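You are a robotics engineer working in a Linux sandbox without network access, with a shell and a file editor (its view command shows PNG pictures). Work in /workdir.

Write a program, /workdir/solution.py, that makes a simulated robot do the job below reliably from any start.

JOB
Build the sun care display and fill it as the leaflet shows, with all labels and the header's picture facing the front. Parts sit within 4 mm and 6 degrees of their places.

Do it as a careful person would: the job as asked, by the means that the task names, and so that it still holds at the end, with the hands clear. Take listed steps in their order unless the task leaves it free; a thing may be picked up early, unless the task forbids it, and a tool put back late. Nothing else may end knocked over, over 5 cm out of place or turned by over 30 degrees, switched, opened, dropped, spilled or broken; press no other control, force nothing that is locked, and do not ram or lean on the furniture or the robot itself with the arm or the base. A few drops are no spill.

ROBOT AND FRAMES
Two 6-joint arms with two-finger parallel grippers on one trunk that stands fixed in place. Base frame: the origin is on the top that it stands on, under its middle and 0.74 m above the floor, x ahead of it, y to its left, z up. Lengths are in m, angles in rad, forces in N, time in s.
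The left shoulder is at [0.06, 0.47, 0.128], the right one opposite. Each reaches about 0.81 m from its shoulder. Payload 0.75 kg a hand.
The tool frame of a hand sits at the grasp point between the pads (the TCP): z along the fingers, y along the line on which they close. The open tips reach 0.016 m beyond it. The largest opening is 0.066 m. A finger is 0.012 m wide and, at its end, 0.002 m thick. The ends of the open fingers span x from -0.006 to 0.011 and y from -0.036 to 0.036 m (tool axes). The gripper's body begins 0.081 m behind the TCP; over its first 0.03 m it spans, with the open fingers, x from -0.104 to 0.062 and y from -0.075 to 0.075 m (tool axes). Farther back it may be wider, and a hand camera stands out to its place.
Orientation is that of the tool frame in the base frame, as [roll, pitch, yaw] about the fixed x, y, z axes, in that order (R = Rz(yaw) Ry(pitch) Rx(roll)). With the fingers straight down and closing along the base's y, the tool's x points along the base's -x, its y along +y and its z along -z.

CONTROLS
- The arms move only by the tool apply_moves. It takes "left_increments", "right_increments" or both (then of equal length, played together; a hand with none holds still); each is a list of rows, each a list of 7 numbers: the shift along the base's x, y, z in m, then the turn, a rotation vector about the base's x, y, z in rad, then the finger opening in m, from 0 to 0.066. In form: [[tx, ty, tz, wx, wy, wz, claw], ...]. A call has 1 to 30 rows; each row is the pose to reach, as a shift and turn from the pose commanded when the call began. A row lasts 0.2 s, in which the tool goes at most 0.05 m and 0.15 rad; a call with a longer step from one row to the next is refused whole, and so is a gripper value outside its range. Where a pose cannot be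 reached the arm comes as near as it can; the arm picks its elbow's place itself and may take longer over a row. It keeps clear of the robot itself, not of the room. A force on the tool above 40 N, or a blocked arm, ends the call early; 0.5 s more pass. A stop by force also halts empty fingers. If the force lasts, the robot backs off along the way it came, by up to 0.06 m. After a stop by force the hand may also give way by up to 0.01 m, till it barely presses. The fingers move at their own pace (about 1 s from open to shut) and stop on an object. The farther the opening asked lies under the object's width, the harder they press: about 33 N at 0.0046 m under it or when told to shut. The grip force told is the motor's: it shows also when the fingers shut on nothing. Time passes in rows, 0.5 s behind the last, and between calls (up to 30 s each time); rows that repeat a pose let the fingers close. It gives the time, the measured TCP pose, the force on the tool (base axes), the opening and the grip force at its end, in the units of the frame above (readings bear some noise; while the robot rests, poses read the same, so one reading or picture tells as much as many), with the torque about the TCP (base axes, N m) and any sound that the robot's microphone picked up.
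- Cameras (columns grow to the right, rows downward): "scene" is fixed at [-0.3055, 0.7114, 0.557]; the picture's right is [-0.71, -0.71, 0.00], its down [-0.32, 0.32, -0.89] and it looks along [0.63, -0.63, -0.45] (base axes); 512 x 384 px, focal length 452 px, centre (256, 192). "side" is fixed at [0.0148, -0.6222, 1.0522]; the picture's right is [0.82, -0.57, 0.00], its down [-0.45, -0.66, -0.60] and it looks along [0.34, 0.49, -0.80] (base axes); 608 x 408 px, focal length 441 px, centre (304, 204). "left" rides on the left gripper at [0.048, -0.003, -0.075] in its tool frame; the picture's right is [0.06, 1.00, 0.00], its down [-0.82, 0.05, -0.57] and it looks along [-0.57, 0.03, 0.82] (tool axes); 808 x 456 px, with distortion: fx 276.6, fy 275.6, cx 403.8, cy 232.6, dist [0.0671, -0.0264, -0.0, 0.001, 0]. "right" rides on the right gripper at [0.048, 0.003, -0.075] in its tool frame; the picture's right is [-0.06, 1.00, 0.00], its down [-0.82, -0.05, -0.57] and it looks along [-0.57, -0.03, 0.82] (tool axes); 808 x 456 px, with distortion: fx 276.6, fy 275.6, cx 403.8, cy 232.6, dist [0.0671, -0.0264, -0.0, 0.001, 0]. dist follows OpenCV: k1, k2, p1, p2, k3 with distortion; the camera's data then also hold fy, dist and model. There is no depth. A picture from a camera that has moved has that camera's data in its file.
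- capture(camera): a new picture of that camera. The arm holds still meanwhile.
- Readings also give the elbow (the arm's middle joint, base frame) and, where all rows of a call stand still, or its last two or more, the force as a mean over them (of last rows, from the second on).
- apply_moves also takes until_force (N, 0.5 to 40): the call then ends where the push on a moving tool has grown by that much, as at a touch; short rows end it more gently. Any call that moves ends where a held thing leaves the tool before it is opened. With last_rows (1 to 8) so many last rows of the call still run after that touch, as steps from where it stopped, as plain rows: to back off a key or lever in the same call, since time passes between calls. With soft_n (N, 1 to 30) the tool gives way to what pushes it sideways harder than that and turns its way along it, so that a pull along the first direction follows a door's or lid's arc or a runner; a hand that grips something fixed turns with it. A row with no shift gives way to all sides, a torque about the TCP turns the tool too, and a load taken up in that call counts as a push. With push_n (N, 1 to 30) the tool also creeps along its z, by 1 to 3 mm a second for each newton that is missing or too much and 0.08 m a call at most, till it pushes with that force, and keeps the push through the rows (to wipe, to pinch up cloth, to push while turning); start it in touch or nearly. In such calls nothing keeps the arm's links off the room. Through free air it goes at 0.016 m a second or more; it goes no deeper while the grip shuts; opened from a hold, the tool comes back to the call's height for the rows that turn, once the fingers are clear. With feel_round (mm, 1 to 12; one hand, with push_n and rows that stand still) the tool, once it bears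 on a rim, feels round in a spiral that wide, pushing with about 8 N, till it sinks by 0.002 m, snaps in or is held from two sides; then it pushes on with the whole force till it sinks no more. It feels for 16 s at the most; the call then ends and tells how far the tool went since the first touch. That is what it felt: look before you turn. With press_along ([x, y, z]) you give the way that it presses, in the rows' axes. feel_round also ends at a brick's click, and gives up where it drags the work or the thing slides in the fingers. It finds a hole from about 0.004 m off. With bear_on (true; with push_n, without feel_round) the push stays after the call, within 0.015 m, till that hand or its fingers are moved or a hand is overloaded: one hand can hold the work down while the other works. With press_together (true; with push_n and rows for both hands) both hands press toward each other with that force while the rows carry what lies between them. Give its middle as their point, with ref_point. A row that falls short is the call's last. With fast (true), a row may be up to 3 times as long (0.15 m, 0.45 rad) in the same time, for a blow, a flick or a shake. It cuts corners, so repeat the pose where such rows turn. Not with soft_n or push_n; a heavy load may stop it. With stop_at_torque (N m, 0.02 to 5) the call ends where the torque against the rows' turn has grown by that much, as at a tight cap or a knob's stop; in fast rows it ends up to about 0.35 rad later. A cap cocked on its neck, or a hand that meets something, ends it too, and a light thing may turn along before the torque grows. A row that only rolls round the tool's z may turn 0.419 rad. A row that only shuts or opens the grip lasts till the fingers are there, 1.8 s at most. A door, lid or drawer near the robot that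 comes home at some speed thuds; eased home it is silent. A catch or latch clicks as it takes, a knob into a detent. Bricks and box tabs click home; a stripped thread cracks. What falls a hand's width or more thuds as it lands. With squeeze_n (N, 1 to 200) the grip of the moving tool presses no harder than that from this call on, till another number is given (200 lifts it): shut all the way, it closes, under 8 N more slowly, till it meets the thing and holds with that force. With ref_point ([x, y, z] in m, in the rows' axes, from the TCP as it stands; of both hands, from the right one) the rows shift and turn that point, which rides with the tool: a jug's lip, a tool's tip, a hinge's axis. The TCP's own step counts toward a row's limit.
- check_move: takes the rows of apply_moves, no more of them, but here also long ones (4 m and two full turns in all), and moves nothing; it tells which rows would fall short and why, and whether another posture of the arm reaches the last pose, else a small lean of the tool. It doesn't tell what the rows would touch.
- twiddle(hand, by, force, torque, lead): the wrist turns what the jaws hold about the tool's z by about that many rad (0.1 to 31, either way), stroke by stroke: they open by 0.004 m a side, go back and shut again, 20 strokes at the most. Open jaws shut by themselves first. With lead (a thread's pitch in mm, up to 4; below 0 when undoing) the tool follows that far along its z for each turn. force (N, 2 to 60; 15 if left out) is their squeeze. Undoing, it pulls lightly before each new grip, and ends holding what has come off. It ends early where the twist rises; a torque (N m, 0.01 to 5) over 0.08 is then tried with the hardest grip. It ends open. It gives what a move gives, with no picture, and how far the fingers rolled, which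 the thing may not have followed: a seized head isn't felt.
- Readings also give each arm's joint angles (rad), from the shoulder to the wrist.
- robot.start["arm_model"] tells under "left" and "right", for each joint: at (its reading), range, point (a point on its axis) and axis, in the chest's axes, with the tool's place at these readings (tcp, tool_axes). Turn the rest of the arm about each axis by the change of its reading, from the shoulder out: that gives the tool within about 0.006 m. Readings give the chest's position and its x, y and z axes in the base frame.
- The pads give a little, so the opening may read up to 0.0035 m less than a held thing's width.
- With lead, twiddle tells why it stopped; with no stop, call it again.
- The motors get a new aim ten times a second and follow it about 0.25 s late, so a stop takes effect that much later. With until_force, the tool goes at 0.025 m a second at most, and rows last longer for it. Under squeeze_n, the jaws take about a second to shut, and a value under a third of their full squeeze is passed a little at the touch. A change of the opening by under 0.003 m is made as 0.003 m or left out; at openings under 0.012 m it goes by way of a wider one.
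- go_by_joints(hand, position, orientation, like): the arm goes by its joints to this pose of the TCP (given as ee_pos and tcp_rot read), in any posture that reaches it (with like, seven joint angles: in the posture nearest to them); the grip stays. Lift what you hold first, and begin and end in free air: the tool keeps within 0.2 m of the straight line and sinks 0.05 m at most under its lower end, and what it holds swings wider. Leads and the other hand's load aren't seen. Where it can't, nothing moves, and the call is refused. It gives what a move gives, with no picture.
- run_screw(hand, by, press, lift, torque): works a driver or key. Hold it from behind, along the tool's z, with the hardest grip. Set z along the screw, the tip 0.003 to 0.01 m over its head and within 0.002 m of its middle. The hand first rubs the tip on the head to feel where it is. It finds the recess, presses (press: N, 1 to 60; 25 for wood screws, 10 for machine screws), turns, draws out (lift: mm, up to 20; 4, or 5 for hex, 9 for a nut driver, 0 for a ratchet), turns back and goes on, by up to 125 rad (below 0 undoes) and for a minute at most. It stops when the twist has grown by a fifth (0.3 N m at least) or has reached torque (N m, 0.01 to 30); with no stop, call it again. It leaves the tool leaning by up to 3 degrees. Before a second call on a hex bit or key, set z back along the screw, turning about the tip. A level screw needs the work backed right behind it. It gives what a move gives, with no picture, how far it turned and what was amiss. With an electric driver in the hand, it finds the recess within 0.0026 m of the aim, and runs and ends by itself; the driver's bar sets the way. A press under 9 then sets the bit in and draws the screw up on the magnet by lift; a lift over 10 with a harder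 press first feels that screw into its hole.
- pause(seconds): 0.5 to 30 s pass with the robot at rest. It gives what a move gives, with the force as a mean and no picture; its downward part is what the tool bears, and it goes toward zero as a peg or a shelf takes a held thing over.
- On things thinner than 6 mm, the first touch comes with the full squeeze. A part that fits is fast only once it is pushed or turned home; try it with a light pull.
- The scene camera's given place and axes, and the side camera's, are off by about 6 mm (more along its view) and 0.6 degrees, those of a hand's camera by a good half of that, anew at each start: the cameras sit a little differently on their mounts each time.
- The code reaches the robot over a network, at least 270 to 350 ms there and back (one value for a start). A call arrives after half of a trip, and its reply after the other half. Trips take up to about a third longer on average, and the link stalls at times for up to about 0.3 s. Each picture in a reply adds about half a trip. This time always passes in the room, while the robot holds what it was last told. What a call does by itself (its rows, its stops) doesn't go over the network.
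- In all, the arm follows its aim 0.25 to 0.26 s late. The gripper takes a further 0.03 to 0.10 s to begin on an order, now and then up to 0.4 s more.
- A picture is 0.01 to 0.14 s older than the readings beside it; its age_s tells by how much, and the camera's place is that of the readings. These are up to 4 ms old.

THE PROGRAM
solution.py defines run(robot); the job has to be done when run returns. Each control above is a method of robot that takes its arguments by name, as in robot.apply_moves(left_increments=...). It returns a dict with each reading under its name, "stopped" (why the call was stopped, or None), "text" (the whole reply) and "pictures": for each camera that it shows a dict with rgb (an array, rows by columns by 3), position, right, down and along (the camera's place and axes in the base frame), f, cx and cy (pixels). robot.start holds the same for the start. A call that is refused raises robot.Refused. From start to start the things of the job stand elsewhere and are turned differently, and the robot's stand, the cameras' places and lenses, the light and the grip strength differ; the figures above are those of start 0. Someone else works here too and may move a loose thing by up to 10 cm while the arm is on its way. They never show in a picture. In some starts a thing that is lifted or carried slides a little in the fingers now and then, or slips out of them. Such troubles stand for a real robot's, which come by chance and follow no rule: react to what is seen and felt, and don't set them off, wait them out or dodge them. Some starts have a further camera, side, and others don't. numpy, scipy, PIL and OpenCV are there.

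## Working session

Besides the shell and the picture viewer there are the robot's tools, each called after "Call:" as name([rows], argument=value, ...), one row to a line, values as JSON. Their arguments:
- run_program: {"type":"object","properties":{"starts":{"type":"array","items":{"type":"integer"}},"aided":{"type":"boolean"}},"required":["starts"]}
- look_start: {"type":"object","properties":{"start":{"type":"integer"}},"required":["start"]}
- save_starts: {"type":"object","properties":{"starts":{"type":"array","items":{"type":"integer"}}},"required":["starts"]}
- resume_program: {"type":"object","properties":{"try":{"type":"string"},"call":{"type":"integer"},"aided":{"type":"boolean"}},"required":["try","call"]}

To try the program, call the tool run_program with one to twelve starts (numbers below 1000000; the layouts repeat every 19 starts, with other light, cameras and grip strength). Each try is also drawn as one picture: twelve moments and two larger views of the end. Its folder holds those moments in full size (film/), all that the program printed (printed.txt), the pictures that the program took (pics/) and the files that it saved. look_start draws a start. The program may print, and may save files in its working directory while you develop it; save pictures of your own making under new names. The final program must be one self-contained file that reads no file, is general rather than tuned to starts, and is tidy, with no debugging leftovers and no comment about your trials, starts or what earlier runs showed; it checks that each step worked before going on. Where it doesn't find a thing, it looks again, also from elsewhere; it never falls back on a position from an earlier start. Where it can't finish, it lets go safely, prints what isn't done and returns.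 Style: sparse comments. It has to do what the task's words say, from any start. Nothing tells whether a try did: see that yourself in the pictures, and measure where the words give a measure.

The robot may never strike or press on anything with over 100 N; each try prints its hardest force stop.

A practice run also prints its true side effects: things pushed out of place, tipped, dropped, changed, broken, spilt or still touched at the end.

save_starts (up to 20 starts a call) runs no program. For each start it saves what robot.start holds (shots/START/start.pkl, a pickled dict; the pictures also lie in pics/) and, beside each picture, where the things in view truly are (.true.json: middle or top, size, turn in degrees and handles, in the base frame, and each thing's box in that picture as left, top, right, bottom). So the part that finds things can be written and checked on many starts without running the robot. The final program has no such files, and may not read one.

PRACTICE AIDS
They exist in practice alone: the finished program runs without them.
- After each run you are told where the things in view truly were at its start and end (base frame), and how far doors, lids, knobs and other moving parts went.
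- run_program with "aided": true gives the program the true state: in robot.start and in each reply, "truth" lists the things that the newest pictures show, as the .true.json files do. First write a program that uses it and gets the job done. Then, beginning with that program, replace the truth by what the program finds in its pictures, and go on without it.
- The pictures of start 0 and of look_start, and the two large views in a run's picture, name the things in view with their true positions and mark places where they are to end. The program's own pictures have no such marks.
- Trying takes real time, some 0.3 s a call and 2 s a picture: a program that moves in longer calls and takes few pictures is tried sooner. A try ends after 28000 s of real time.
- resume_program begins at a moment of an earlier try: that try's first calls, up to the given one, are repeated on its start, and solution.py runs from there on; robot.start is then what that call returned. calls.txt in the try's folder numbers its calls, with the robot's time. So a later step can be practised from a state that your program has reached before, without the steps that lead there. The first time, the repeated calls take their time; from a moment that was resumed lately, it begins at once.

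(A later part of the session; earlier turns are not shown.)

```bash
cd /workdir && cat src/i_plan.py src/k_job.py
```

```text
# ---------------------------------------------------------------- choosing grips

BACK = 0.06
HOVER = 0.014
SLACK = 0.007
DRAG = 0.05
TIP = np.array([0.004, 0.0, 0.016])
WAYS = np.array([(1, 1), (-1, 1), (1, -1), (-1, -1)])


class NoGrip(Trouble):
    """A thing cannot be taken where it is."""


class Seat:
    """Where a thing belongs: on which other, in what pose, and how deep it goes in."""

    def __init__(self, thing, parent, place, depth, yaw=0.0):
        self.thing, self.parent, self.depth = thing, parent, depth * MM
        self.local = pose(np.array(place) * MM, rz(yaw * DEG))
        n = thing.kind.turns or 24
        self.variants = np.array([self.local @ pose(R=rz(2 * np.pi * k / n)) for k in range(n)])

    def error(self):
        """The thing's offset from the nearest pose that counts as right."""
        now = inv(self.parent.T) @ self.thing.T
        if self.thing.kind.turns == 0:
            return offset(self.local @ pose(R=rz(yaw_of(now))), now)
        return min((offset(local, now) for local in self.variants), key=lambda x: abs(x[5]))

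    def receive(self, thing):
        """Notes that a thing is in. If it fits either way round, its frame takes the seat's way."""
        thing.hang_on(self.parent)
        thing.depth = self.depth
        if thing.kind.turns == 2 and thing.local[:3, 0] @ self.local[:3, 0] < 0:
            thing.turn_by(rz(np.pi))

    def filled(self):
        thing, x = self.thing, self.error()
        return (thing.parent is self.parent and thing.known and thing.faced and not thing.missed
                and (np.abs(x) < [3.5, 3.5, 2.5, 4, 4, 4] * UNITS).all())


def entry(kind, way, depth, tip=1, lead=1):
    """A thing's pose over the mouth of its hole: tipped one way, held back against it, its lowest corner at a depth."""
    pitch, roll = way * tip * kind.tilt * DEG
    R = ry(pitch) @ rx(-roll)
    return pose(np.r_[-way * lead * kind.lead * MM, -depth - (kind.sole @ R[2]).min()], R)


def backed_off(tools, distance):
    out = np.array(tools)
    out[..., :3, 3] += unit(0.5 * UP - out[..., :3, 2]) * distance
    return out


def prices(arm, kind, places, grips, depth=0.0, room=None, entering=False):
    """How awkward each grip is for an arm at each of a thing's poses; infinite if it does not work.

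    Without a room, only the reach counts.
    """
    shape, tools = (len(places), len(grips)), (places[:, None] @ grips["pose"]).reshape(-1, 4, 4)
    own = (kind.shape.distance(apply_all(grips["pose"], BODY[:, :3])) - BODY[:, 3]).min(1)
    own, widths, costs = (np.tile(v, len(places)) for v in (own, grips["width"], grips["cost"]))
    lifted = [pose(UP * h) @ tools for h in (depth / 2 + 0.007, depth + HOVER + 0.006)]
    stages, strain = eased(np.stack([tools, *lifted, *(backed_off(tools, BACK * s) for s in (0.3, 0.6, 1))], 1), arm.shoulder)
    q, strain = angles(stages, arm.shoulder), strain / np.radians([3.5, 6, 10, 9, 12, 16])
    ok = within(q).all(1) & (np.ptp(q, axis=1).max(1) < 1) & (own > 0.003) & (strain < 1).all(1)
    q = np.nan_to_num(q)
    tight = np.maximum(1 - np.minimum(q - LOW, HIGH - q).min(1) / [0.05, 0.15, 0.35, 0.2, 0.15, 0.1], 0)
    price = np.where(ok, costs / 2 + (tight ** 2).sum(1) + 3 * (strain ** 2).sum(1) + 0.2 * q[:, 0, 3] ** 2, np.inf)
    if entering:
        tipped = [places[:, None] @ pose(UP * depth) @ entry(kind, way, -0.006, 1.3) @ grips["pose"] for way in WAYS]
        price += np.array([9, 4, 1.5, 0.6, 0])[within(angles(np.array(tipped), arm.shoulder)).sum(0).ravel()]
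    for width in np.unique(widths[ok]) if room else ():
        rows = np.flatnonzero(ok & (widths == width))
        balls = hand_balls(min(width + 2 * SLACK, OPEN))
        for part in np.array_split(rows, 1 + len(rows) // 300):
            gap, low = (v.reshape(len(part), -1).min(1) for v in room.clearance(q[part].reshape(-1, 6), balls)[:2])
            gap = np.min([gap, own[part], room.clearance(q[part, -1], hand_balls(OPEN))[0]], axis=0)
            crowding = 4 * np.maximum(1 - gap / 0.016, 0) ** 2 + 10 * (gap < 0.003)
            price[part] += np.where((gap > 0) & (low > 0), crowding, np.inf)
    return price.reshape(shape)


def cheapest(grips, price, most):
    index = np.argsort(price)[:min(np.isfinite(price).sum(), most)]
    return grips[index], price[index]


class Planner(Cell):
    """Plans are tuples of a price, an arm, a grip, a seat (None for the table) and the pose in it."""

    def __init__(self, robot):
        super().__init__(robot)
        add, plinth, self.table = self.add, self.plinth, None
        self.holder, self.stand, self.header, self.topper, self.shelf = map(add, (HOLDER, STAND, HEADER, TOPPER, SHELF))
        self.supports = add(SUPPORT), add(SUPPORT)
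        self.scenery = add(LEAFLET), add(BALL)
        for support, x in zip(self.supports, (-90, -30)):
            support.home = Seat(support, self.holder, (x, 0, 8), 14, 90)
        self.topper.home = Seat(self.topper, self.holder, (65, 0, 14), 8)
        self.header.home = Seat(self.header, self.stand, (0, 0, 6), 16)
        # The leaflet's steps, in its order.
        self.seats = [Seat(support, plinth, (x, 28, 12), 14, 90) for support, x in zip(self.supports, (118, -118))]
        self.seats += [Seat(self.shelf, plinth, (0, 28, 66), 17), Seat(self.header, plinth, (0, 70, 6.4), 19.6),
                       Seat(self.topper, self.header, (0, 0, 178.2), 26.8)]
        self.seats += [Seat(add(kind), self.shelf, (x, 0, 4), 10) for kind, x in ((GREEN, -72), (CARTON, 0), (WHITE, 72))]
        self.seats += [Seat(add(kind), plinth, (x, -44, 14), 12) for kind, x in zip(TUBES + [BALM] * 2, (-62, 0, 62, -122, 122))]

    def rooms(self, thing, moved=None):
        return {arm: Room(arm, self.bodies([thing], moved=moved)) for arm in self.arms}

    def foresee(self, seat):
        """The poses that will have changed by the time that a seat's turn has come."""
        moved = {}
        for s in self.seats[:self.seats.index(seat)]:
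            if s.thing.parent is not s.parent:
                moved[s.thing] = moved.get(s.parent, s.parent.T) @ s.local
        return moved

    def takes(self, thing, rooms):
        """For each arm the best grips for taking a thing as it stands, with their prices."""
        kind, takes = thing.kind, {}
        for arm in self.arms:
            price = prices(arm, kind, thing.T[None], kind.grips, thing.depth, rooms[arm])[0]
            for who, grip in thing.failed:
                price[(kind.grips == grip) & (who is arm)] += 1.5
            takes[arm] = cheapest(kind.grips, price, 200 if kind.turns else 40)
        return takes

    def straight_in(self, seat, takes, rooms, extra=0.0):
        """The best plan for bringing a thing into a seat in one go."""
        best, places = (np.inf,), seat.parent.T @ seat.variants
        for arm, (grips, price) in takes.items():
            if len(grips):
                total = extra + price + prices(arm, seat.thing.kind, places, grips, seat.depth, rooms[arm], True)
                v, g = np.unravel_index(total.argmin(), total.shape)
                if total[v, g] < best[0]:
                    best = total[v, g], arm, grips[g], seat, seat.variants[v]
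        return best

    def by_way_of_table(self, seat, takes, rooms, lying=False):
        """The best plan for setting a thing on a free spot, from which it can be taken anew when its turn has come."""
        thing, kind, moved = seat.thing, seat.thing.kind, self.foresee(seat)
        later, goals = self.rooms(thing, moved), moved.get(seat.parent, seat.parent.T) @ seat.variants[:2]
        rolls = [pose(R=rz(a * DEG)) for a in range(0, 360, 15 if kind.round else 180)]
        rests = [rest @ roll for rest in kind.rests[1:] for roll in rolls] if lying else kind.rests[:1]
        rest = max(rests, key=lambda rest: rest[2, :3] @ thing.T[2, :3])
        rest = pose(-UP * apply(rest, kind.hull)[:, 2].min()) @ rest
        rises = rest[2, :3] @ kind.grips["pose"][:, :3, :3]
        usable = kind.grips[(rises[:, 2] < -0.3) & (np.abs(rises[:, 1]) < 0.14) & (kind.grips["pose"][:, 2, 2] < -0.3)]
        ends = {arm: prices(arm, kind, goals, usable, seat.depth, later[arm], True).min(0) for arm in self.arms}
        ends = {arm: cheapest(usable, np.minimum(price, 9) if lying else price, 16) for arm, price in ends.items()}
        spots = lattice(np.arange(0.13, 0.56, 0.03), np.arange(-0.6, 0.5, 0.03), np.arange(12) * np.pi / 6)
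        spots = spots[self.table.distance(spots * [1, 1, 0]) < -0.015]
        places = np.array([pose([x, y, 0], rz(yaw)) @ rest for x, y, yaw in spots])
        gap = rooms[self.right].gaps(apply_all(places, thinned(kind.hull, 0.025)), 0).min(1)
        places, crowd = places[gap > 0.02], 2 * (1 - gap[gap > 0.02] / Room.REACH) ** 2
        for arm in self.arms if not thing.faced else ():
            crowd += 30 * np.maximum(0.33 - np.hypot(*(places[:, :2, 3] - arm.shoulder[:2]).T), 0)
        for now, then in (({}, {}), (rooms, later)):
            first, second = ({arm: price[:24] + prices(arm, kind, places, grips[:24], 0.0, room.get(arm))
                              for arm, (grips, price) in leg.items() if len(grips) * len(places)}
                             for leg, room in ((takes, now), (ends, then)))
            if not first:
                return (np.inf,)
            total = crowd + np.hstack(list(first.values())).min(1)
            total += np.hstack([*second.values(), np.full((len(total), 1), 12)]).min(1)
            keep = np.argsort(total + (0 if now else self.rng.random(len(total))))[:60]
            places, crowd = places[keep], crowd[keep]
        arm = min(first, key=lambda a: first[a][keep[0]].min())
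        return total[keep[0]] + 2, arm, takes[arm][0][first[arm][keep[0]].argmin()], None, places[0]

    def plan(self, seat, aside=False, takes=None):
        """What to do next for a seat; aside, only where to keep its thing for the time being."""
        thing, rooms = seat.thing, self.rooms(seat.thing)
        takes = takes or self.takes(thing, rooms)
        plans = [self.straight_in(seat, takes, rooms) if thing.faced and not aside else (np.inf,)]
        if plans[0][0] > 6 and thing.kind in (SUPPORT, HEADER):
            stops = [thing.home] * (thing.parent is not thing.home.parent)
            stops += [self.seats[1]] * (seat is self.seats[0] and thing.parent is not self.plinth)
            plans += [self.straight_in(stop, takes, rooms, 4) for stop in stops]
        elif plans[0][0] > 6:
            plans.append(self.by_way_of_table(seat, takes, rooms))
        if min(plan[0] for plan in plans) > 20 and not thing.standing and len(thing.kind.rests) > 1:
            price, *plan = self.by_way_of_table(seat, takes, rooms, lying=True)
            plans.append((price + 4, *plan))
        best = min(plans, key=lambda plan: plan[0])
        if not np.isfinite(best[0]):
            raise NoGrip(f"there is no grip for the {thing.kind.name}")
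        return best

    def plan_drag(self, thing):
        """An arm, a shift into the open and the tool's pose for drawing a thing there with the shut fingertips."""
        kind, rooms, ways = thing.kind, self.rooms(thing), ellipse(DRAG, DRAG, 0, n=24)
        hull = apply(thing.T, kind.hull)
        hull[:, 2] = np.maximum(hull[:, 2], thing.middle[2])
        gaps = np.array([rooms[self.left].gaps(hull + share * ways[:, None], 0).min(1) for share in (0, 0.25, 0.5, 1)])
        ends = thing.middle + ways
        reach = np.min([np.abs(np.hypot(*(ends - arm.shoulder)[:, :2].T) - 0.35) for arm in self.arms], axis=0)
        merit = gaps[3] + 4 * np.minimum(gaps.min(0) - min(gaps[0, 0], 0.005), 0) - 0.3 * np.maximum(reach, 0.08)
        lean = self.rng.uniform(0, 50 * DEG, 800)
        R = Rotation.from_euler("zyz", np.c_[self.rng.uniform(-4, 4, 800), np.pi - lean, self.rng.uniform(-4, 4, 800)]).as_matrix()
        for way in ways[np.argsort(-merit)[:10]]:
            column = thing.middle - 0.15 * way + UP * np.arange(0, 0.04, 0.0005)[:, None]
            top = column[np.argmax(kind.shape.distance(apply(inv(thing.T), column)) > 0)]
            tools = np.array([pose(top, r) for r in R]) @ pose(-TIP)
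            stages = np.stack([pose(by) @ tools for by in (0.04 * UP, 0 * UP, way / 2, way, way + 0.04 * UP)], 1)
            found = []
            for arm in self.arms:
                q = angles(stages, arm.shoulder)
                for k in np.flatnonzero(within(q).all(1) & (np.ptp(q, axis=1).max(1) < 1))[:150]:
                    gap = rooms[arm].clearance(q[k], hand_balls(0))[0].min()
                    if gap > 0.003 and rooms[arm].clearance(q[k, 0], hand_balls(0.02))[0][0] > 0.008:
                        found.append((min(gap, 0.02) - 0.01 * lean[k], arm, way, tools[k]))
            if found:
                return max(found, key=lambda f: f[0])[1:]
        raise Trouble(f"the {kind.name} is out of reach")

    def gets_shut_in(self, seat):
        """Whether the display will be in the way of taking a thing."""
        now, then = (min(price.min(initial=99) for _, price in self.takes(seat.thing, self.rooms(seat.thing, moved)).values())
                     for moved in (None, self.foresee(seat)))
        return then > now + 2.5


# ---------------------------------------------------------------- the job

class Job(Hands):
    def __init__(self, robot):
        super().__init__(robot)
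        self.done = []

    def search(self, thing, views, near=None):
        if near is not None and self.found_seated(thing, views):
            return True
        kept = [t for t in self.things if t.home and t.home.parent is thing and (t.parent is thing or self.table is None)]
        if thing is self.stand:
            found = kept and super().search(self.header, views)
            if found:
                thing.put(None, upright(self.header.T, 0), ON_TABLE)
                thing.known, thing.missed = True, False
        else:
            found = super().search(thing, views, near)
        for t in kept if found else ():
            t.put(thing, t.home.local, IN_SLOT)
            t.known, t.missed, t.depth = True, False, t.home.depth
        return found

    def found_seated(self, thing, views):
        """Whether a lost thing shows in its seat, or in the slot that it came from."""
        yaw = yaw_of(thing.T)
        for seat in [s for s in (*self.seats, thing.home) if s and s.thing is thing]:
            T = pose((seat.parent.T @ seat.local)[:3, 3], rz(yaw))
            fits = [self.fit_at(view, thing.kind, T, 4 * IN_SLOT) for view in views]
            if sum(1 for fit in fits if fit and fit.share > 0.75) > max(1, fits.count(False)):
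                thing.put(seat.parent, inv(seat.parent.T) @ T, 4 * IN_SLOT + 100 * SPIN * thing.kind.round)
                seat.receive(thing)
                thing.known, thing.missed, thing.fallen = True, False, False
                return True
        return False

    def take_stock(self):
        views = []
        for arm in self.arms:
            arm.follow([arm.q - [0, 0.22, 0, 0, 0, 0]], 0.6, OPEN)
        for arm in self.arms:
            self.go(arm, self.survey_pose(arm, 0, 0.3, 0, 0))
            self.calibrate(arm)
        for arm in self.arms:
            views += self.survey(arm, SURVEY[arm.hand])
            self.park(arm)
        parts = [self.holder, self.shelf, *(seat.thing for seat in self.seats[5:])]
        for attempt in range(5):
            for thing in (self.stand, *self.scenery, *parts):
                if self.plinth.known and not thing.known:
                    self.search(thing, views)
            missing = [t for t in (self.plinth, self.stand, *parts) if not t.known]
            if not missing:
                feet = [t.middle for t in (self.stand, *parts)] + [arm.shoulder for arm in self.arms]
                self.table = Solid([[x, y, z] for x, y, _ in feet for z in (-1, 1)])
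                return
            arm = self.left if (missing[0] in (self.holder, self.stand)) != (attempt == 2) else self.right
            views += self.survey(arm, self.rng.uniform([-20, 0.18, -30, 0], [70, 0.48, 140, 20], (4, 4)))
            self.park(arm)
        raise Trouble("not found: " + ", ".join(t.kind.name for t in missing))

    def inspect(self, thing):
        """Looks at a thing from near by until its place and its front are known. Returns the last picture."""
        misses = 0
        for attempt in range(10):
            if not thing.known:
                self.relocate(thing)
            root, arm = thing.parent or thing, self.left if thing.middle[1] > 0.03 else self.right
            arm = arm.other if attempt % 4 == 3 else arm
            self.park(arm.other)
            root.loosen(BUMPED * (root.parent is None))
            q = self.viewpoint(arm, thing)
            if q is None or not self.go(arm, q, needed=False):
                continue
            view, seen = self.look(arm, *dict.fromkeys((root, thing)))
            if seen[-1] and (thing.oriented or attempt > (1 if thing.faced or not thing.standing else 4)):
                self.watch(view, thing)
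                return view
            misses = misses + 1 if seen[-1] is False or seen[-1] is None and seen[0] is False else 0
            if misses > (thing.parent is not None and seen[0] is not False):
                self.relocate(root if seen[0] is False and root.parent is None else thing)
                misses = 0
        raise Trouble(f"the {thing.kind.name} cannot be made out")

    def find_strays(self):
        """Finds the things again that were dropped, or that were not seen where they had been."""
        for thing in sorted(self.things, key=lambda t: t.known):
            if thing not in self.scenery and (thing.missed or not thing.known):
                thing.missed = False
                self.inspect(thing)

    def install(self, seat, aside=False):
        thing, trouble = seat.thing, "it does not sit right"
        for _ in range(16):
            try:
                self.free_hands()
                self.find_strays()
                self.inspect(thing)
                if seat.filled():
                    return
                self.find_strays()
                _, arm, grip, goal, local = self.plan(seat, aside)
                thing.failed.append((arm, grip))
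                self.pick(arm, thing, grip)
                self.insert(arm, goal, local) if goal else self.put_down(arm, local)
                thing.failed.clear()
                if aside or seat.filled() and thing.oriented:
                    return
            except Trouble as error:
                trouble = error
                if isinstance(error, NoGrip) and not thing.held and not thing.depth and (thing.kind is SHELF or not thing.standing):
                    with suppress(Trouble):
                        self.drag(thing)
        raise Trouble(f"the {thing.kind.name} is not in its place: {trouble}")

    def review(self):
        """Looks the display over once more. Returns the seats that are not filled as they should be."""
        seats = self.seats[4:]
        unseen = [seat.thing for seat in seats]
        for thing in unseen:
            thing.loosen(IN_SLOT + 3 * SPIN * thing.kind.round)
            thing.faced = thing.kind not in (CARTON, *TUBES)
        while unseen:
            view = self.inspect(unseen.pop())
            unseen = [thing for thing in unseen if not (self.track(view, thing) and thing.oriented)]
        return [seat for seat in seats if not seat.filled()]

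    def header_leans(self):
        for arm, limit in zip(self.arms, (0.35, 0.55)):
            self.park(arm.other)
            self.sight_header(arm)
            self.look(arm, self.plinth, self.header, self.topper)
            if abs(self.lean()) < limit * DEG:
                return False
        return True

    def straighten(self):
        """Rights the header if it has come to lean, leaving the topper on it."""
        for _ in range(4):
            if not self.header_leans():
                return
            takes = self.takes(self.topper, self.rooms(self.topper))
            arm = min(self.arms, key=lambda a: takes[a][1].min(initial=np.inf))
            for grip in takes[arm][0][:1]:
                self.topper.failed.append((arm, grip))
                with suppress(Trouble):
                    self.grasp(arm, self.topper, grip)
                    self.plumb(arm)
            self.let_go(arm, self.seats[4]) if arm.load else self.free_hands()
        raise Trouble("the header keeps leaning")

    def work(self):
        self.take_stock()
        for seat in self.seats[len(self.done):]:
            if seat.thing is self.header:
                for later in self.seats[5:]:
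                    if self.gets_shut_in(later):
                        self.install(later, aside=True)
            self.install(seat)
            self.done.append(seat)
        for seat in self.review():
            self.done.remove(seat)
            self.install(seat)
            self.done.append(seat)
        self.straighten()

    def leave(self):
        for attempt in range(4):
            try:
                for arm in self.arms:
                    if arm.holding and attempt > 1:
                        self.lower(arm)
                self.free_hands()
                for arm in self.arms:
                    self.park(arm)
                return
            except Trouble as trouble:
                print("While clearing the hands:", trouble)


def run(robot):
    job = Job(robot)
    try:
        job.work()
    except Trouble as trouble:
        left = [seat.thing.kind.name for seat in job.seats if seat not in job.done]
        print(f"Stopped because {trouble}. Not done:", ", ".join(left) or "the last check")
    job.leave()
```

```bash
cd /workdir && cat src/j_hands.py; cat tmp/fall2.py; cat dev/tail.py
```

```text
# ---------------------------------------------------------------- handling things

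PRESS = 0.004
# How far a thing may have slid in the fingers: at rest, after a push, and at worst.
SLIDES = spread([0.3, 0.1, 0.4], [0.2, 0.5, 0.2]), spread([0.8, 0.2, 1.2], [0.6, 1.5, 0.6]), spread([4, 0.3, 7], [2, 9, 3])


class Hands(Planner):
    def grasp(self, arm, thing, grip):
        kind, width, root, planned = thing.kind, grip["width"], thing.parent or thing, thing.T

        def tool(back):
            return backed_off(thing.T @ grip["pose"], back)

        def confirm():
            root.loosen(BUMPED * (root.parent is None))
            seen = self.look(arm, *dict.fromkeys((root, thing)))[1]
            moved = offset(planned, thing.T)
            turned = np.linalg.norm(moved[3:5] if kind.round else moved[3:])
            if seen[-1] is False or np.linalg.norm(moved[:3]) > 0.008 or turned > 10 * DEG:
                raise Trouble(f"the {kind.name} is not where it was")

        self.park(arm.other)
        self.go(arm, arm.solve(tool(BACK)))
        confirm()
        arm.line(tool(0.03), jaw=width + 2 * SLACK + 0.01 * (kind is HEADER))
        confirm()
        arm.settle(tool(0.03), PAD, (1.8, 1.8, 3))
        arm.line(tool(0), speed=0.15)
        if self.look(arm, thing)[1][0] is False:
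            raise Trouble(f"the {kind.name} is not between the fingers")
        arm.settle(tool(0), PAD, (1.2, 1.2, 1.5))
        if kind in (SUPPORT, TOPPER) and not thing.standing:
            arm.line(shifted(tool(0), -0.003 * UP), speed=0.06, free=False)
        arm.set_jaw(0, squeeze_n=kind.squeeze)
        if not max(width - 0.006, 0.001) < arm.gap < min(width + 0.006, OPEN - 0.002):
            raise Trouble(f"the fingers did not close on the {kind.name}")
        # Closing centres the thing and squares it with the pads.
        held = self.belief.relate(arm.wrist, thing)[0]
        spot = apply(held @ grip["pose"], PAD)
        held = pose(spot * [1, 0, 1], turn(np.cross(held[:3, :3] @ grip["pose"][:3, 1], Y_AXIS))) @ pose(-spot) @ held
        A = adjoint(inv(held) @ pose(PAD))
        thing.put(arm.wrist, held, A @ spread([1, 0.5, 1], [1.5, 2.5, 2]) @ A.T + 12 * SPIN * kind.round)
        arm.load, arm.grip, thing.depth = thing, grip, 0.0

    def pick(self, arm, thing, grip):
        below, rise = thing.parent, thing.T[:3, 2] * (thing.depth + HOVER + 0.005) if thing.depth else UP * 0.02
        self.grasp(arm, thing, grip)
        arm.line(shifted(arm.tool, rise), speed=0.15)
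        self.check_hold(arm, also=[below] if below else [])

    def drag(self, thing):
        """Draws a flat or fallen thing into the open."""
        arm, way, tool = self.plan_drag(thing)
        spot = inv(thing.T) @ tool
        self.park(arm.other)
        self.park(arm)
        arm.set_jaw(0, squeeze_n=10)
        self.go(arm, arm.solve(shifted(tool, 0.04 * UP)))
        if self.look(arm, thing)[1][0] is False:
            raise Trouble(f"the {thing.kind.name} is not where it was")
        tool = pose(apply(thing.T, spot[:3, 3]), tool[:3, :3])
        arm.line(shifted(tool, 0.008 * UP), speed=0.15)
        arm.line(*(shifted(tool, way * share - PRESS * UP) for share in (0, 1)), speed=0.08, free=False)
        thing.put(None, shifted(thing.T, way), spread([8, 8, 3], 8))
        arm.line(shifted(tool, way + 0.04 * UP), speed=0.2)

    def check_hold(self, arm, watcher=None, also=(), pressed=False):
        """Sees how a thing lies in the fingers, which it may have slid in."""
        thing = arm.load
        if not arm.holding:
            raise Trouble(f"the {thing.kind.name} has slipped out")
        A = adjoint(inv(thing.local) @ pose(PAD))
        view = self.look(watcher or arm, *also)[0]
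        thing.loosen(A @ SLIDES[pressed] @ A.T + SPIN * thing.kind.round)
        return self.track(view, thing, A @ SLIDES[2] @ A.T)

    def withdraw(self, arm, gap):
        arm.set_jaw(gap + 0.012)
        if Room(arm, self.bodies()).clearance(arm.q, hand_balls(OPEN))[0][0] < 0.03:
            arm.line(backed_off(arm.tool, BACK), speed=0.25)
        arm.set_jaw(OPEN)

    def let_go(self, arm, seat=None):
        thing, arm.load = arm.load, None
        seat.receive(thing) if seat else thing.hang_on(None)
        thing.tried = []
        self.withdraw(arm, arm.gap)

    def put_down(self, arm, place):
        thing = arm.load

        def tool(height):
            return shifted(place, UP * height) @ inv(thing.local)

        def height():
            return apply(thing.T, thing.kind.shape.corners)[:, 2].min()

        self.go(arm, arm.solve(tool(HOVER + 0.006)))
        self.check_hold(arm)
        arm.line(tool(0.005), speed=0.15)
        for press in (0.001, 0.003, 0.005):
            before = height()
            arm.line(tool(-press), speed=0.06, free=False)
            if height() < 0.001 or before - 0.0005 < height() < 0.003:
                break
        self.let_go(arm)
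        thing.put(None, *((upright(thing.T, 0), ON_TABLE) if thing.standing else (thing.T, spread(3, 5))))

    def enter(self, arm, seat, local, way, measure):
        """Sets a corner of the held thing's foot into its hole, slides it against the walls and rights it."""
        thing = arm.load

        def tool(*step):
            return seat.parent.T @ local @ pose(UP * seat.depth) @ entry(thing.kind, way, *step) @ inv(thing.local)

        def depths():
            return seat.depth - apply(inv(seat.parent.T @ local) @ thing.T, thing.kind.sole)[:, 2]

        def press(*steps):
            arm.line(*(tool(*step) for step in steps), speed=0.06, free=False)
            measure(arm.other, True)

        arm.line(tool(-0.006), speed=0.15)
        measure(arm)
        measure(arm.other)
        arm.settle(tool(-0.006), thing.local[:3, 3], (1.5, 1.5, 4))
        press((PRESS - 0.001,), (PRESS + 0.001, 1, np.array([1, -1.3])))
        for k in range(4):
            if depths().min() > 0.001:
                break
            if k == 3 or depths().max() < 0.0015 and (k or not way.any()):
                return False
            press((max(depths().max(), 0) + PRESS + 0.001 * (k + 1), [1, 0.5], np.array([-1 - k / 2, -0.5])))
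        stalls = 0
        while stalls < 4 and depths().mean() < seat.depth - 0.0012 - 0.0004 * stalls:
            before = depths().mean()
            goal = min(before + 0.014, seat.depth + 0.002 + 0.0005 * stalls)
            press(*[(goal, k / 4, -k / 2) for k in (1, -1) if stalls > 1], (goal, 0, 0))
            stalls = stalls + 1 if depths().mean() < before + 0.002 else 0
        beside = np.hypot(*offset(seat.parent.T @ local, thing.T)[:2])
        return depths().mean() > seat.depth - 0.003 and beside < 0.0035 and not seat.parent.missed

    def ways(self, arm, seat, local):
        """The ways to tip the held thing into its hole that the arm has room for, the roomiest first."""
        thing, found = arm.load, []
        room, mouth = Room(arm, self.bodies([thing], arm)), seat.parent.T @ local @ pose(UP * seat.depth)
        for way in WAYS:
            tools = [mouth @ entry(thing.kind, way, depth, 1.15) @ inv(thing.local) for depth in (-0.007, 0.008)]
            q = angles(np.array(tools), arm.shoulder)
            gap = room.clearance(q, hand_balls(arm.gap))[0].min() if within(q).all() else 0
            if gap > 0.002:
                found.append((-min(gap, 0.008), len(found), way))
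        return [np.zeros(2)] * (not thing.kind.snug or not found) + [way for *_, way in sorted(found)]

    def insert(self, arm, seat, local):
        """Puts the held thing into a seat while the other hand's camera watches."""
        thing, parent, watcher = arm.load, seat.parent, arm.other
        keys = thing.kind.sole * ([0, 0, 1] if thing.kind.round else 1)
        keys = np.vstack([keys, keys + 0.03 * UP])
        around = [parent.parent, parent] if parent.parent else [parent]

        def tool(height):
            return parent.T @ local @ pose(UP * (seat.depth + height)) @ inv(thing.local)

        def measure(camera, pressed=False):
            return self.check_hold(arm, camera, around, pressed)

        def post_watcher():
            seated = tool(-seat.depth)
            avoid = [body for T in (seated, backed_off(seated, BACK)) for body in arm_bodies(arm, arm.nearest(T))]
            for attempt in range(4):
                q = self.viewpoint(watcher, thing, parent, keys, avoid=avoid)
                if q is not None and self.go(watcher, q, needed=False) and measure(watcher) and not parent.missed:
                    if attempt or np.diag(self.belief.doubt(parent, thing))[:2].max() < (0.45 * MM) ** 2:
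                        return

        self.go(arm, arm.solve(tool(HOVER)))
        around[0].loosen(BUMPED / 4)
        measure(arm)
        for attempt in range(9):
            if attempt % 3 == 0 or parent.missed:
                post_watcher()
            if parent.missed:
                raise Trouble(f"the {parent.kind.name} is not where it was")
            ways = self.ways(arm, seat, local)
            if self.enter(arm, seat, local, ways[attempt % len(ways)], measure):
                break
            arm.line(shifted(arm.tool, UP * max(tool(0.008)[2, 3] - arm.tool[2, 3], 0.008)), speed=0.1)
        else:
            raise Trouble(f"the {thing.kind.name} does not go in")
        if parent is self.header:
            self.plumb(arm)
        self.let_go(arm, seat)
        thing.loosen(IN_SLOT)
        thing.missed = not any([self.look(camera, *around, thing)[1][-1] for camera in (watcher, arm)])

    def lean(self):
        return offset(self.plinth.T, self.header.T)[3]

    def sight_header(self, arm, avoid=()):
        """Brings a camera to where it shows best how the header leans."""
        self.header.loosen(4 * SWAY)
        q = self.viewpoint(arm, self.header, self.plinth, np.outer((0, 0.2), UP), avoid)
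        if q is not None:
            self.go(arm, q, needed=False)

    def plumb(self, arm):
        """Stands the header upright by the held topper, since it has play in its slot."""
        self.sight_header(arm.other, arm_bodies(arm, arm.nearest(backed_off(arm.tool, BACK))))
        for _ in range(4):
            self.check_hold(arm, arm.other, (self.plinth, self.header), True)
            if abs(self.lean()) < 0.25 * DEG:
                return
            arm.line(self.header.T @ pose(R=rx(-self.lean())) @ inv(self.header.T) @ arm.tool, speed=0.08)

    def set_aside(self, arm):
        """Puts a held thing where it can be taken anew."""
        thing = arm.load
        arm.line(shifted(arm.tool, UP * 0.03), speed=0.15)
        self.check_hold(arm)
        grip = np.array([(inv(thing.local), arm.gap, 0)], GRIP)
        seat = next(seat for seat in self.seats if seat.thing is thing)
        _, _, _, goal, local = self.plan(seat, True, {arm: (grip, np.zeros(1))})
        self.insert(arm, goal, local) if goal else self.put_down(arm, local)

    def lower(self, arm):
        """Sets a held thing on whatever is below it."""
        drop = apply(arm.load.T, arm.load.kind.hull)[:, 2].min() + PRESS
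        path = [arm.nearest(shifted(arm.tool, -UP * drop * share)) for share in np.linspace(0.05, 1, 20)]
        arm.anchor()
        arm.play([arm.command(q, 0) for q in path if within(q)], until_force=12)
        self.let_go(arm)

    def free_hands(self):
        for arm in self.arms:
            if arm.load:
                arm.set_jaw(0)
            if arm.holding:
                self.set_aside(arm)
            elif arm.load:
                thing, arm.load = arm.load, None
                thing.hang_on(None)
                self.withdraw(arm, arm.grip["width"])
                thing.known, thing.fallen = False, True
            elif arm.jaw < OPEN:
                self.withdraw(arm, arm.gap)
exec(open('/workdir/dev/lib.py').read())
import re
for run,idx,name in [a.split(':') for a in sys.argv[1:]]:
    idx=int(idx);R=Rec(run);L=open(R.d+'/log.txt').read().split('\n')
    k=[i for i,l in enumerate(L) if 'RELOCATE '+name in l][0];call=int(L[k].split()[0])
    end=[int(l.split()[0]) for l in L[k:] if 'search '+name in l][0]
    ns=[i+1+R.first for i,c in enumerate([j for j,r in enumerate(R.rec) if r[0]=='capture']) if call<=c<end]
    drop=[l for l in L[:k] if 'INDUCED' in l][-1];near=np.array(list(map(float,re.search(r'\[(.*)\]',drop).group(1).split())))*[MM,MM,0]
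    job=job_at(R,call);t=job.seats[idx].thing
    views=[view_at(R,job,n) for n in ns];t.known=False
    tr=[x for v in views for x in v.truth or [] if name.split()[0] in x['name']]
    print(run,ns,near,{(tuple(x['centre']),x['yaw'],x['tilt']) for x in tr})
    t0=time.time();ok=Cell.search(job,t,views,near);print('  ->',ok,t.middle,lean_of(t.T)/DEG,f'{time.time()-t0:.0f}s')


# ================= development only
import pickle as _pk, time as _time, traceback as _tb, os as _os, json as _json
_CFG = _json.load(open('/workdir/tmp/cfg.json')) if _os.path.exists('/workdir/tmp/cfg.json') else {}
_NAME = {'plinth': 'display plinth', 'part holder': 'slotted part', 'board holder': 'slotted board', 'shelf': 'display shelf', 'carton': 'cooling',
         'lip balm': 'lip', 'support': 'shelf support', 'topper': 'sun topper'}
class _D:
    rec = []; fits = []; out = None; t = 0; calls = 0; pics = 0; truth = []; job = None; depth = 0; last = {}
def _f(x, d=1): return '[' + ' '.join(f'{v:.{d}f}' for v in np.ravel(x)) + ']'
def note(*a):
    _D.out.write(f'{_D.calls:4d} {_D.t:6.1f} ' + ' ' * _D.depth + ' '.join(map(str, a)) + '\n'); _D.out.flush()
class _Spy:
    def __init__(s, r): s.r = r; s.start = r.start; s.Refused = r.Refused; _D.truth = r.start.get('truth', [])
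    def __getattr__(s, n):
        def f(**k):
            try: m = getattr(s.r, n)(**k)
            except s.Refused as e:
                _D.rec.append((n, k, str(e))); _D.calls += 1; note('REFUSED', n, e); raise
            _D.calls += 1; _D.t = m.get('t', _D.t) or _D.t; _D.truth = m.get('truth') or _D.truth; _D.pics += n == 'capture'
            if 'left_ee_pos' in m: _D.last = m
            _moved(m.get('truth') or [])
            c = dict(m); c['pictures'] = {h: {a: b for a, b in p.items() if a != 'rgb'} for h, p in (m.get('pictures') or {}).items()}
            _D.rec.append((n, k, c))
            extra = [l for l in m['text'].split('\n') if l.strip() and not l.startswith(('left_', 'right_', 't:', 'chest', 'taken')) and 'allow a turn' not in l]
            if extra and n != 'capture': note('TEXT', n, ' / '.join(extra)[:300])
            return m
        return f
_seen = {}
def _moved(truth):
    for t in truth:
        if t['name'].startswith(('lip', 'shelf support')): continue
        old = _seen.get(t['name']); _seen[t['name']] = t
        held = _D.job and any(a.load and t['name'].startswith(_NAME.get(a.load.kind.name, a.load.kind.name.split()[0])) for a in _D.job.arms)
        if old and not held and np.linalg.norm(np.subtract(old['centre'], t['centre'])) > 0.006: note('MOVED', t['name'], old['centre'], old['yaw'], t['centre'], t['yaw'], t['tilt'])
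def _terr(thing):
    k = thing.kind; c = [t for t in _D.truth if t['name'].startswith(_NAME.get(k.name, k.name.split()[0]))]
    if not c or not thing.known: return ''
    m = thing.middle; t = min(c, key=lambda t: np.linalg.norm(m - t['centre']))
    dy = wrap((yaw_of(thing.T) - (t['yaw'] + 90 * (k is SUPPORT)) * DEG) * (k.turns or 0)) / (k.turns or 1) / DEG
    return f"err{_f((m - t['centre']) / MM)} {dy:.1f}d lean {lean_of(thing.T) / DEG:.1f}/{t['tilt']}"
def _spy(cls, name, before=None, after=None):
    if not hasattr(cls, name): return
    old = getattr(cls, name)
    def new(s, *a, **k):
        if before: note(before(s, *a, **k)); _D.depth += 1
        try: o = old(s, *a, **k)
        except Trouble as e:
            if not hasattr(e, 'told'): e.told = 1; note('TROUBLE', e, '/'.join(f.name for f in _tb.extract_tb(e.__traceback__) if f.name != 'new'))
            raise
        finally: _D.depth -= bool(before)
        if after:
            t = after(s, o, *a, **k)
            if t: note(t)
        return o
    setattr(cls, name, new)
def _nm(x):
    if isinstance(x, Arm): return x.hand[0].upper()
    if isinstance(x, Thing): return x.kind.name
    if isinstance(x, Seat): return x.thing.kind.name
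    return str(x) if isinstance(x, (int, float, np.integer, str)) else ''
_oldview = Arm.view
def _view(s, p): v = _oldview(s, p); v.n = _D.pics; v.mount = s.camera.local; v.gap = s.gap; v.lens = s.lens.x; return v
Arm.view = _view
_oldfind = View.find
def _find(s, shape, X, doubt, bl=()):
    f = _oldfind(s, shape, X, doubt, bl); _D.fit = f; _D.X = X; return f
View.find = _find
_oldfit = Cell.fit
def _fit(s, view, kind, X, *a, **k):
    _D.fit = None; o = _oldfit(s, view, kind, X, *a, **k); f = _D.fit
    _D.fits.append(dict(n=view.n, hand=view.arm.hand, kind=kind.name, exp=X, X=f.X if f else None, ok=bool(o), lens=view.lens, mount=view.mount, gap=view.gap, share=f.share if f else 0))
    _D.said = (f'n{f.count} s{f.share:.2f} u{f.surprise:.1f} d{_f(offset(X, f.X) / [MM, MM, MM, DEG, DEG, DEG])}' if f else '')
    return o
Cell.fit = _fit
_spy(Cell, 'track', None, lambda s, o, v, t, *a, **k: f"#{v.n}{_nm(v.arm)} {_nm(t)} {o} {_D.said} {_terr(t)}{'' if t.faced else ' unfaced'} {_where(t.parent.arm) if isinstance(t.parent, JointErrors) else ''}")
_spy(Job, 'search', None, lambda s, o, t, *a, **k: f"search {_nm(t)} {o} {_f(t.middle / MM, 0)} {_terr(t)}")
for _n in ('install', 'inspect', 'pick', 'insert', 'put_down', 'let_go', 'relocate', 'take_stock', 'park', 'set_aside', 'review', 'enter', 'leave', 'drag', 'straighten', 'plumb', 'lower'):
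    _spy(Job, _n, lambda s, *a, _n=_n, **k: _n.upper() + ' ' + ' '.join(map(_nm, a)) + (_f(a[3], 0) if _n == 'enter' else ''))
def _plan(s, o, seat, *a, **k):
    G = o[2]['pose']
    return f"plan {o[0]:.1f} {_nm(o[1])} w{o[2]['width'] / MM:.0f} spot{_f(apply(G, PAD) / MM, 0)} z{_f(G[:3, 2], 2)} {'STAGE ' + _f(o[4][:2, 3] / MM, 0) if o[3] is None else '' if o[3] is seat else 'STOPOVER'}"
_spy(Job, 'plan', None, _plan)
_spy(Job, 'install', None, lambda s, o, seat, *a, **k: f"seated {_nm(seat)} {seat.filled()} {_f(seat.error() / UNITS)} {_terr(seat.thing)}")
_START = _os.getcwd().split('start')[-1]
_DROP = list(_CFG.get('drop', {}).get(_START, []))
_oldgo = Cell.go
def _go(s, arm, q, *a, **k):
    hit = [d for d in _DROP if arm.load and s.seats[d[0]].thing is arm.load]
    if not hit: return _oldgo(s, arm, q, *a, **k)
    _DROP.remove(hit[0]); old = arm.play
    def play(aims, *a, **k):
        del arm.play; n = max(1, int(len(aims) * hit[0][1])); note('INDUCED DROP', _f(arm.pose_at(aims[n])[:3, 3] / MM, 0))
        old(aims[:n]); old([aims[n]] * 3, min(arm.gap + 0.012, OPEN)); old([aims[n]], 0.0); return 'the held thing left the tool'
    arm.play = play
    return _oldgo(s, arm, q, *a, **k)
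Cell.go = _go
_oldplumb = Job.plumb
def _plumb(s, arm):
    k = _CFG.get('lean', {}).pop(_START, 0)
    if not k: return _oldplumb(s, arm)
    _oldplumb(s, arm); note('INDUCED LEAN'); arm.line(shifted(arm.tool, np.array([k * MM, 0, 0])), speed=0.08)
Job.plumb = _plumb
_spy(Job, 'lean', None, lambda s, o: f'lean {o / DEG:.2f}')
def _line(s, o, *Ts, **k):
    T = Ts[-1]; p = s.load.local[:3, 3] if s.load else PAD
    return f"{'line' if k.get('free', 1) else 'press'} {_nm(s)} miss{_f((apply(s.tool, p) - apply(T, p)) / MM)} {_where(s)} F{_f(_D.last[s.hand + '_contact_force'], 0)}"
_spy(Arm, 'line', None, _line)
def _where(s):
    j = _D.job; t = s.load
    if not t: return ''
    seat = [x for x in j.seats if x.thing is t][0]; x = seat.error() / UNITS; x[2] -= seat.depth / MM
    x[2] += 0; return 'at' + _f(x) if abs(x[:3]).max() < 50 else f'z {t.T[2, 3] / MM:.1f}'
_spy(Arm, 'creep', None, lambda s, o, steps: f"{'wiggle' if len(steps) > 20 else 'creep'} {_nm(s)} {_f(np.sum(steps, 0) / MM, 0) if len(steps) <= 20 else ''} {_where(s)} F{_f(_D.last[s.hand + '_contact_force'], 0)} {o or ''}")
_spy(Arm, 'set_jaw', None, lambda s, o, j, **k: f"jaw {_nm(s)} {j / MM:.1f} -> {s.gap / MM:.1f} {_D.last[s.hand + '_grip_force']}N {o or ''}")
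_spy(Cell, 'go', None, lambda s, o, arm, q, *a, **k: f"go {_nm(arm)} {_f(arm.tool[:3, 3] / MM, 0)} q{_f(q, 2)} miss{_f((arm.tool[:3, 3] - arm.pose_at(q)[:3, 3]) / MM)}")
_KINDS = {k.name: k for v in list(globals().values()) for k in (v if isinstance(v, list) else [v]) if isinstance(k, Kind)}
class _P(_pk.Pickler):
    def persistent_id(s, o):
        if isinstance(o, _Spy): return 'robot', 0
        if isinstance(o, Kind): return 'kind', o.name
        if isinstance(o, type) and globals().get(o.__name__) is o and o.__module__ == Kind.__module__: return 'class', o.__name__
def _load(path, robot):
    class U(_pk.Unpickler):
        def persistent_load(s, p): return robot if p[0] == 'robot' else _KINDS[p[1]] if p[0] == 'kind' else globals()[p[1]]
    return U(open(path, 'rb')).load()
def _save(job, tag):
    keep = [a.sample for a in job.arms]
    for a in job.arms:
        a.sample = v = object.__new__(View); v.__dict__.update({k: x for k, x in keep[job.arms.index(a)].__dict__.items() if k not in ('rgb', 'image', 'light', 'ridges', 'bare', 'paints')})
    with open(f'ck_{_D.calls}.pkl', 'wb') as f: _P(f).dump((job, _D.calls, _D.pics))
    for a, v in zip(job.arms, keep): a.sample = v
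    note('CHECKPOINT', tag)
class _Stop(BaseException): pass
_oldinstall = Job.install
def _install(s, seat, *a, **k):
    if not _D.depth and not _CFG.get('nock'): _save(s, _nm(seat))
    if s.seats.index(seat) >= _CFG.get('upto', 99): raise _Stop
    return _oldinstall(s, seat, *a, **k)
Job.install = _install
_oldpatch = Cell.read_patch
def _verdict():
    log = open('log.txt').read()
    return ' '.join(f'{w[:8]}:{log.count(w)}' for w in ('TROUBLE', 'ENTER', 'RELOCATE', 'left the tool; the commanded pose is now the measured one\n', 'INDUCED', 'DRAG'))
_oldinit, _oldrun = Job.__init__, run
def _init(s, robot):
    if robot.start.get('t', 0) > 0.5 or 'arm_model' not in robot.start:
        job, _D.calls, _D.pics = _load(_CFG['resume'], robot); _D.first = _D.pics
        s.__dict__.update(job.__dict__); Job.take_stock = lambda s: None; s.left.other, s.right.other = s.right, s.left; exec(_CFG.get('fix', ''), globals(), dict(s=s))
    else: _oldinit(s, robot)
    _D.job = s
Job.__init__ = _init
def run(robot):
    _D.out = open('log.txt', 'w'); _D.first = 0; t0 = _time.process_time()
    start = dict(robot.start); start['pictures'] = {h: p for h, p in start.get('pictures', {}).items() if h in SIDE}
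    try: _oldrun(_Spy(robot))
    except _Stop: pass
    except Exception as e:
        note(_tb.format_exc()); print('CRASH', repr(e)[:200], '/'.join(f'{f.name}' for f in _tb.extract_tb(e.__traceback__) if f.name != 'new'))
    for t in _D.job.things: note('END', _nm(t), _f(t.middle / MM), _terr(t))
    print(_verdict(), f'calls {_D.calls} pics {_D.pics} t {_D.t:.0f} cpu {_time.process_time() - t0:.0f} done {len(_D.job.done)}')
    if not _CFG.get('norec'): _pk.dump(dict(start=start, rec=_D.rec, fits=_D.fits, first=_D.first), open('rec.pkl', 'wb'))
```

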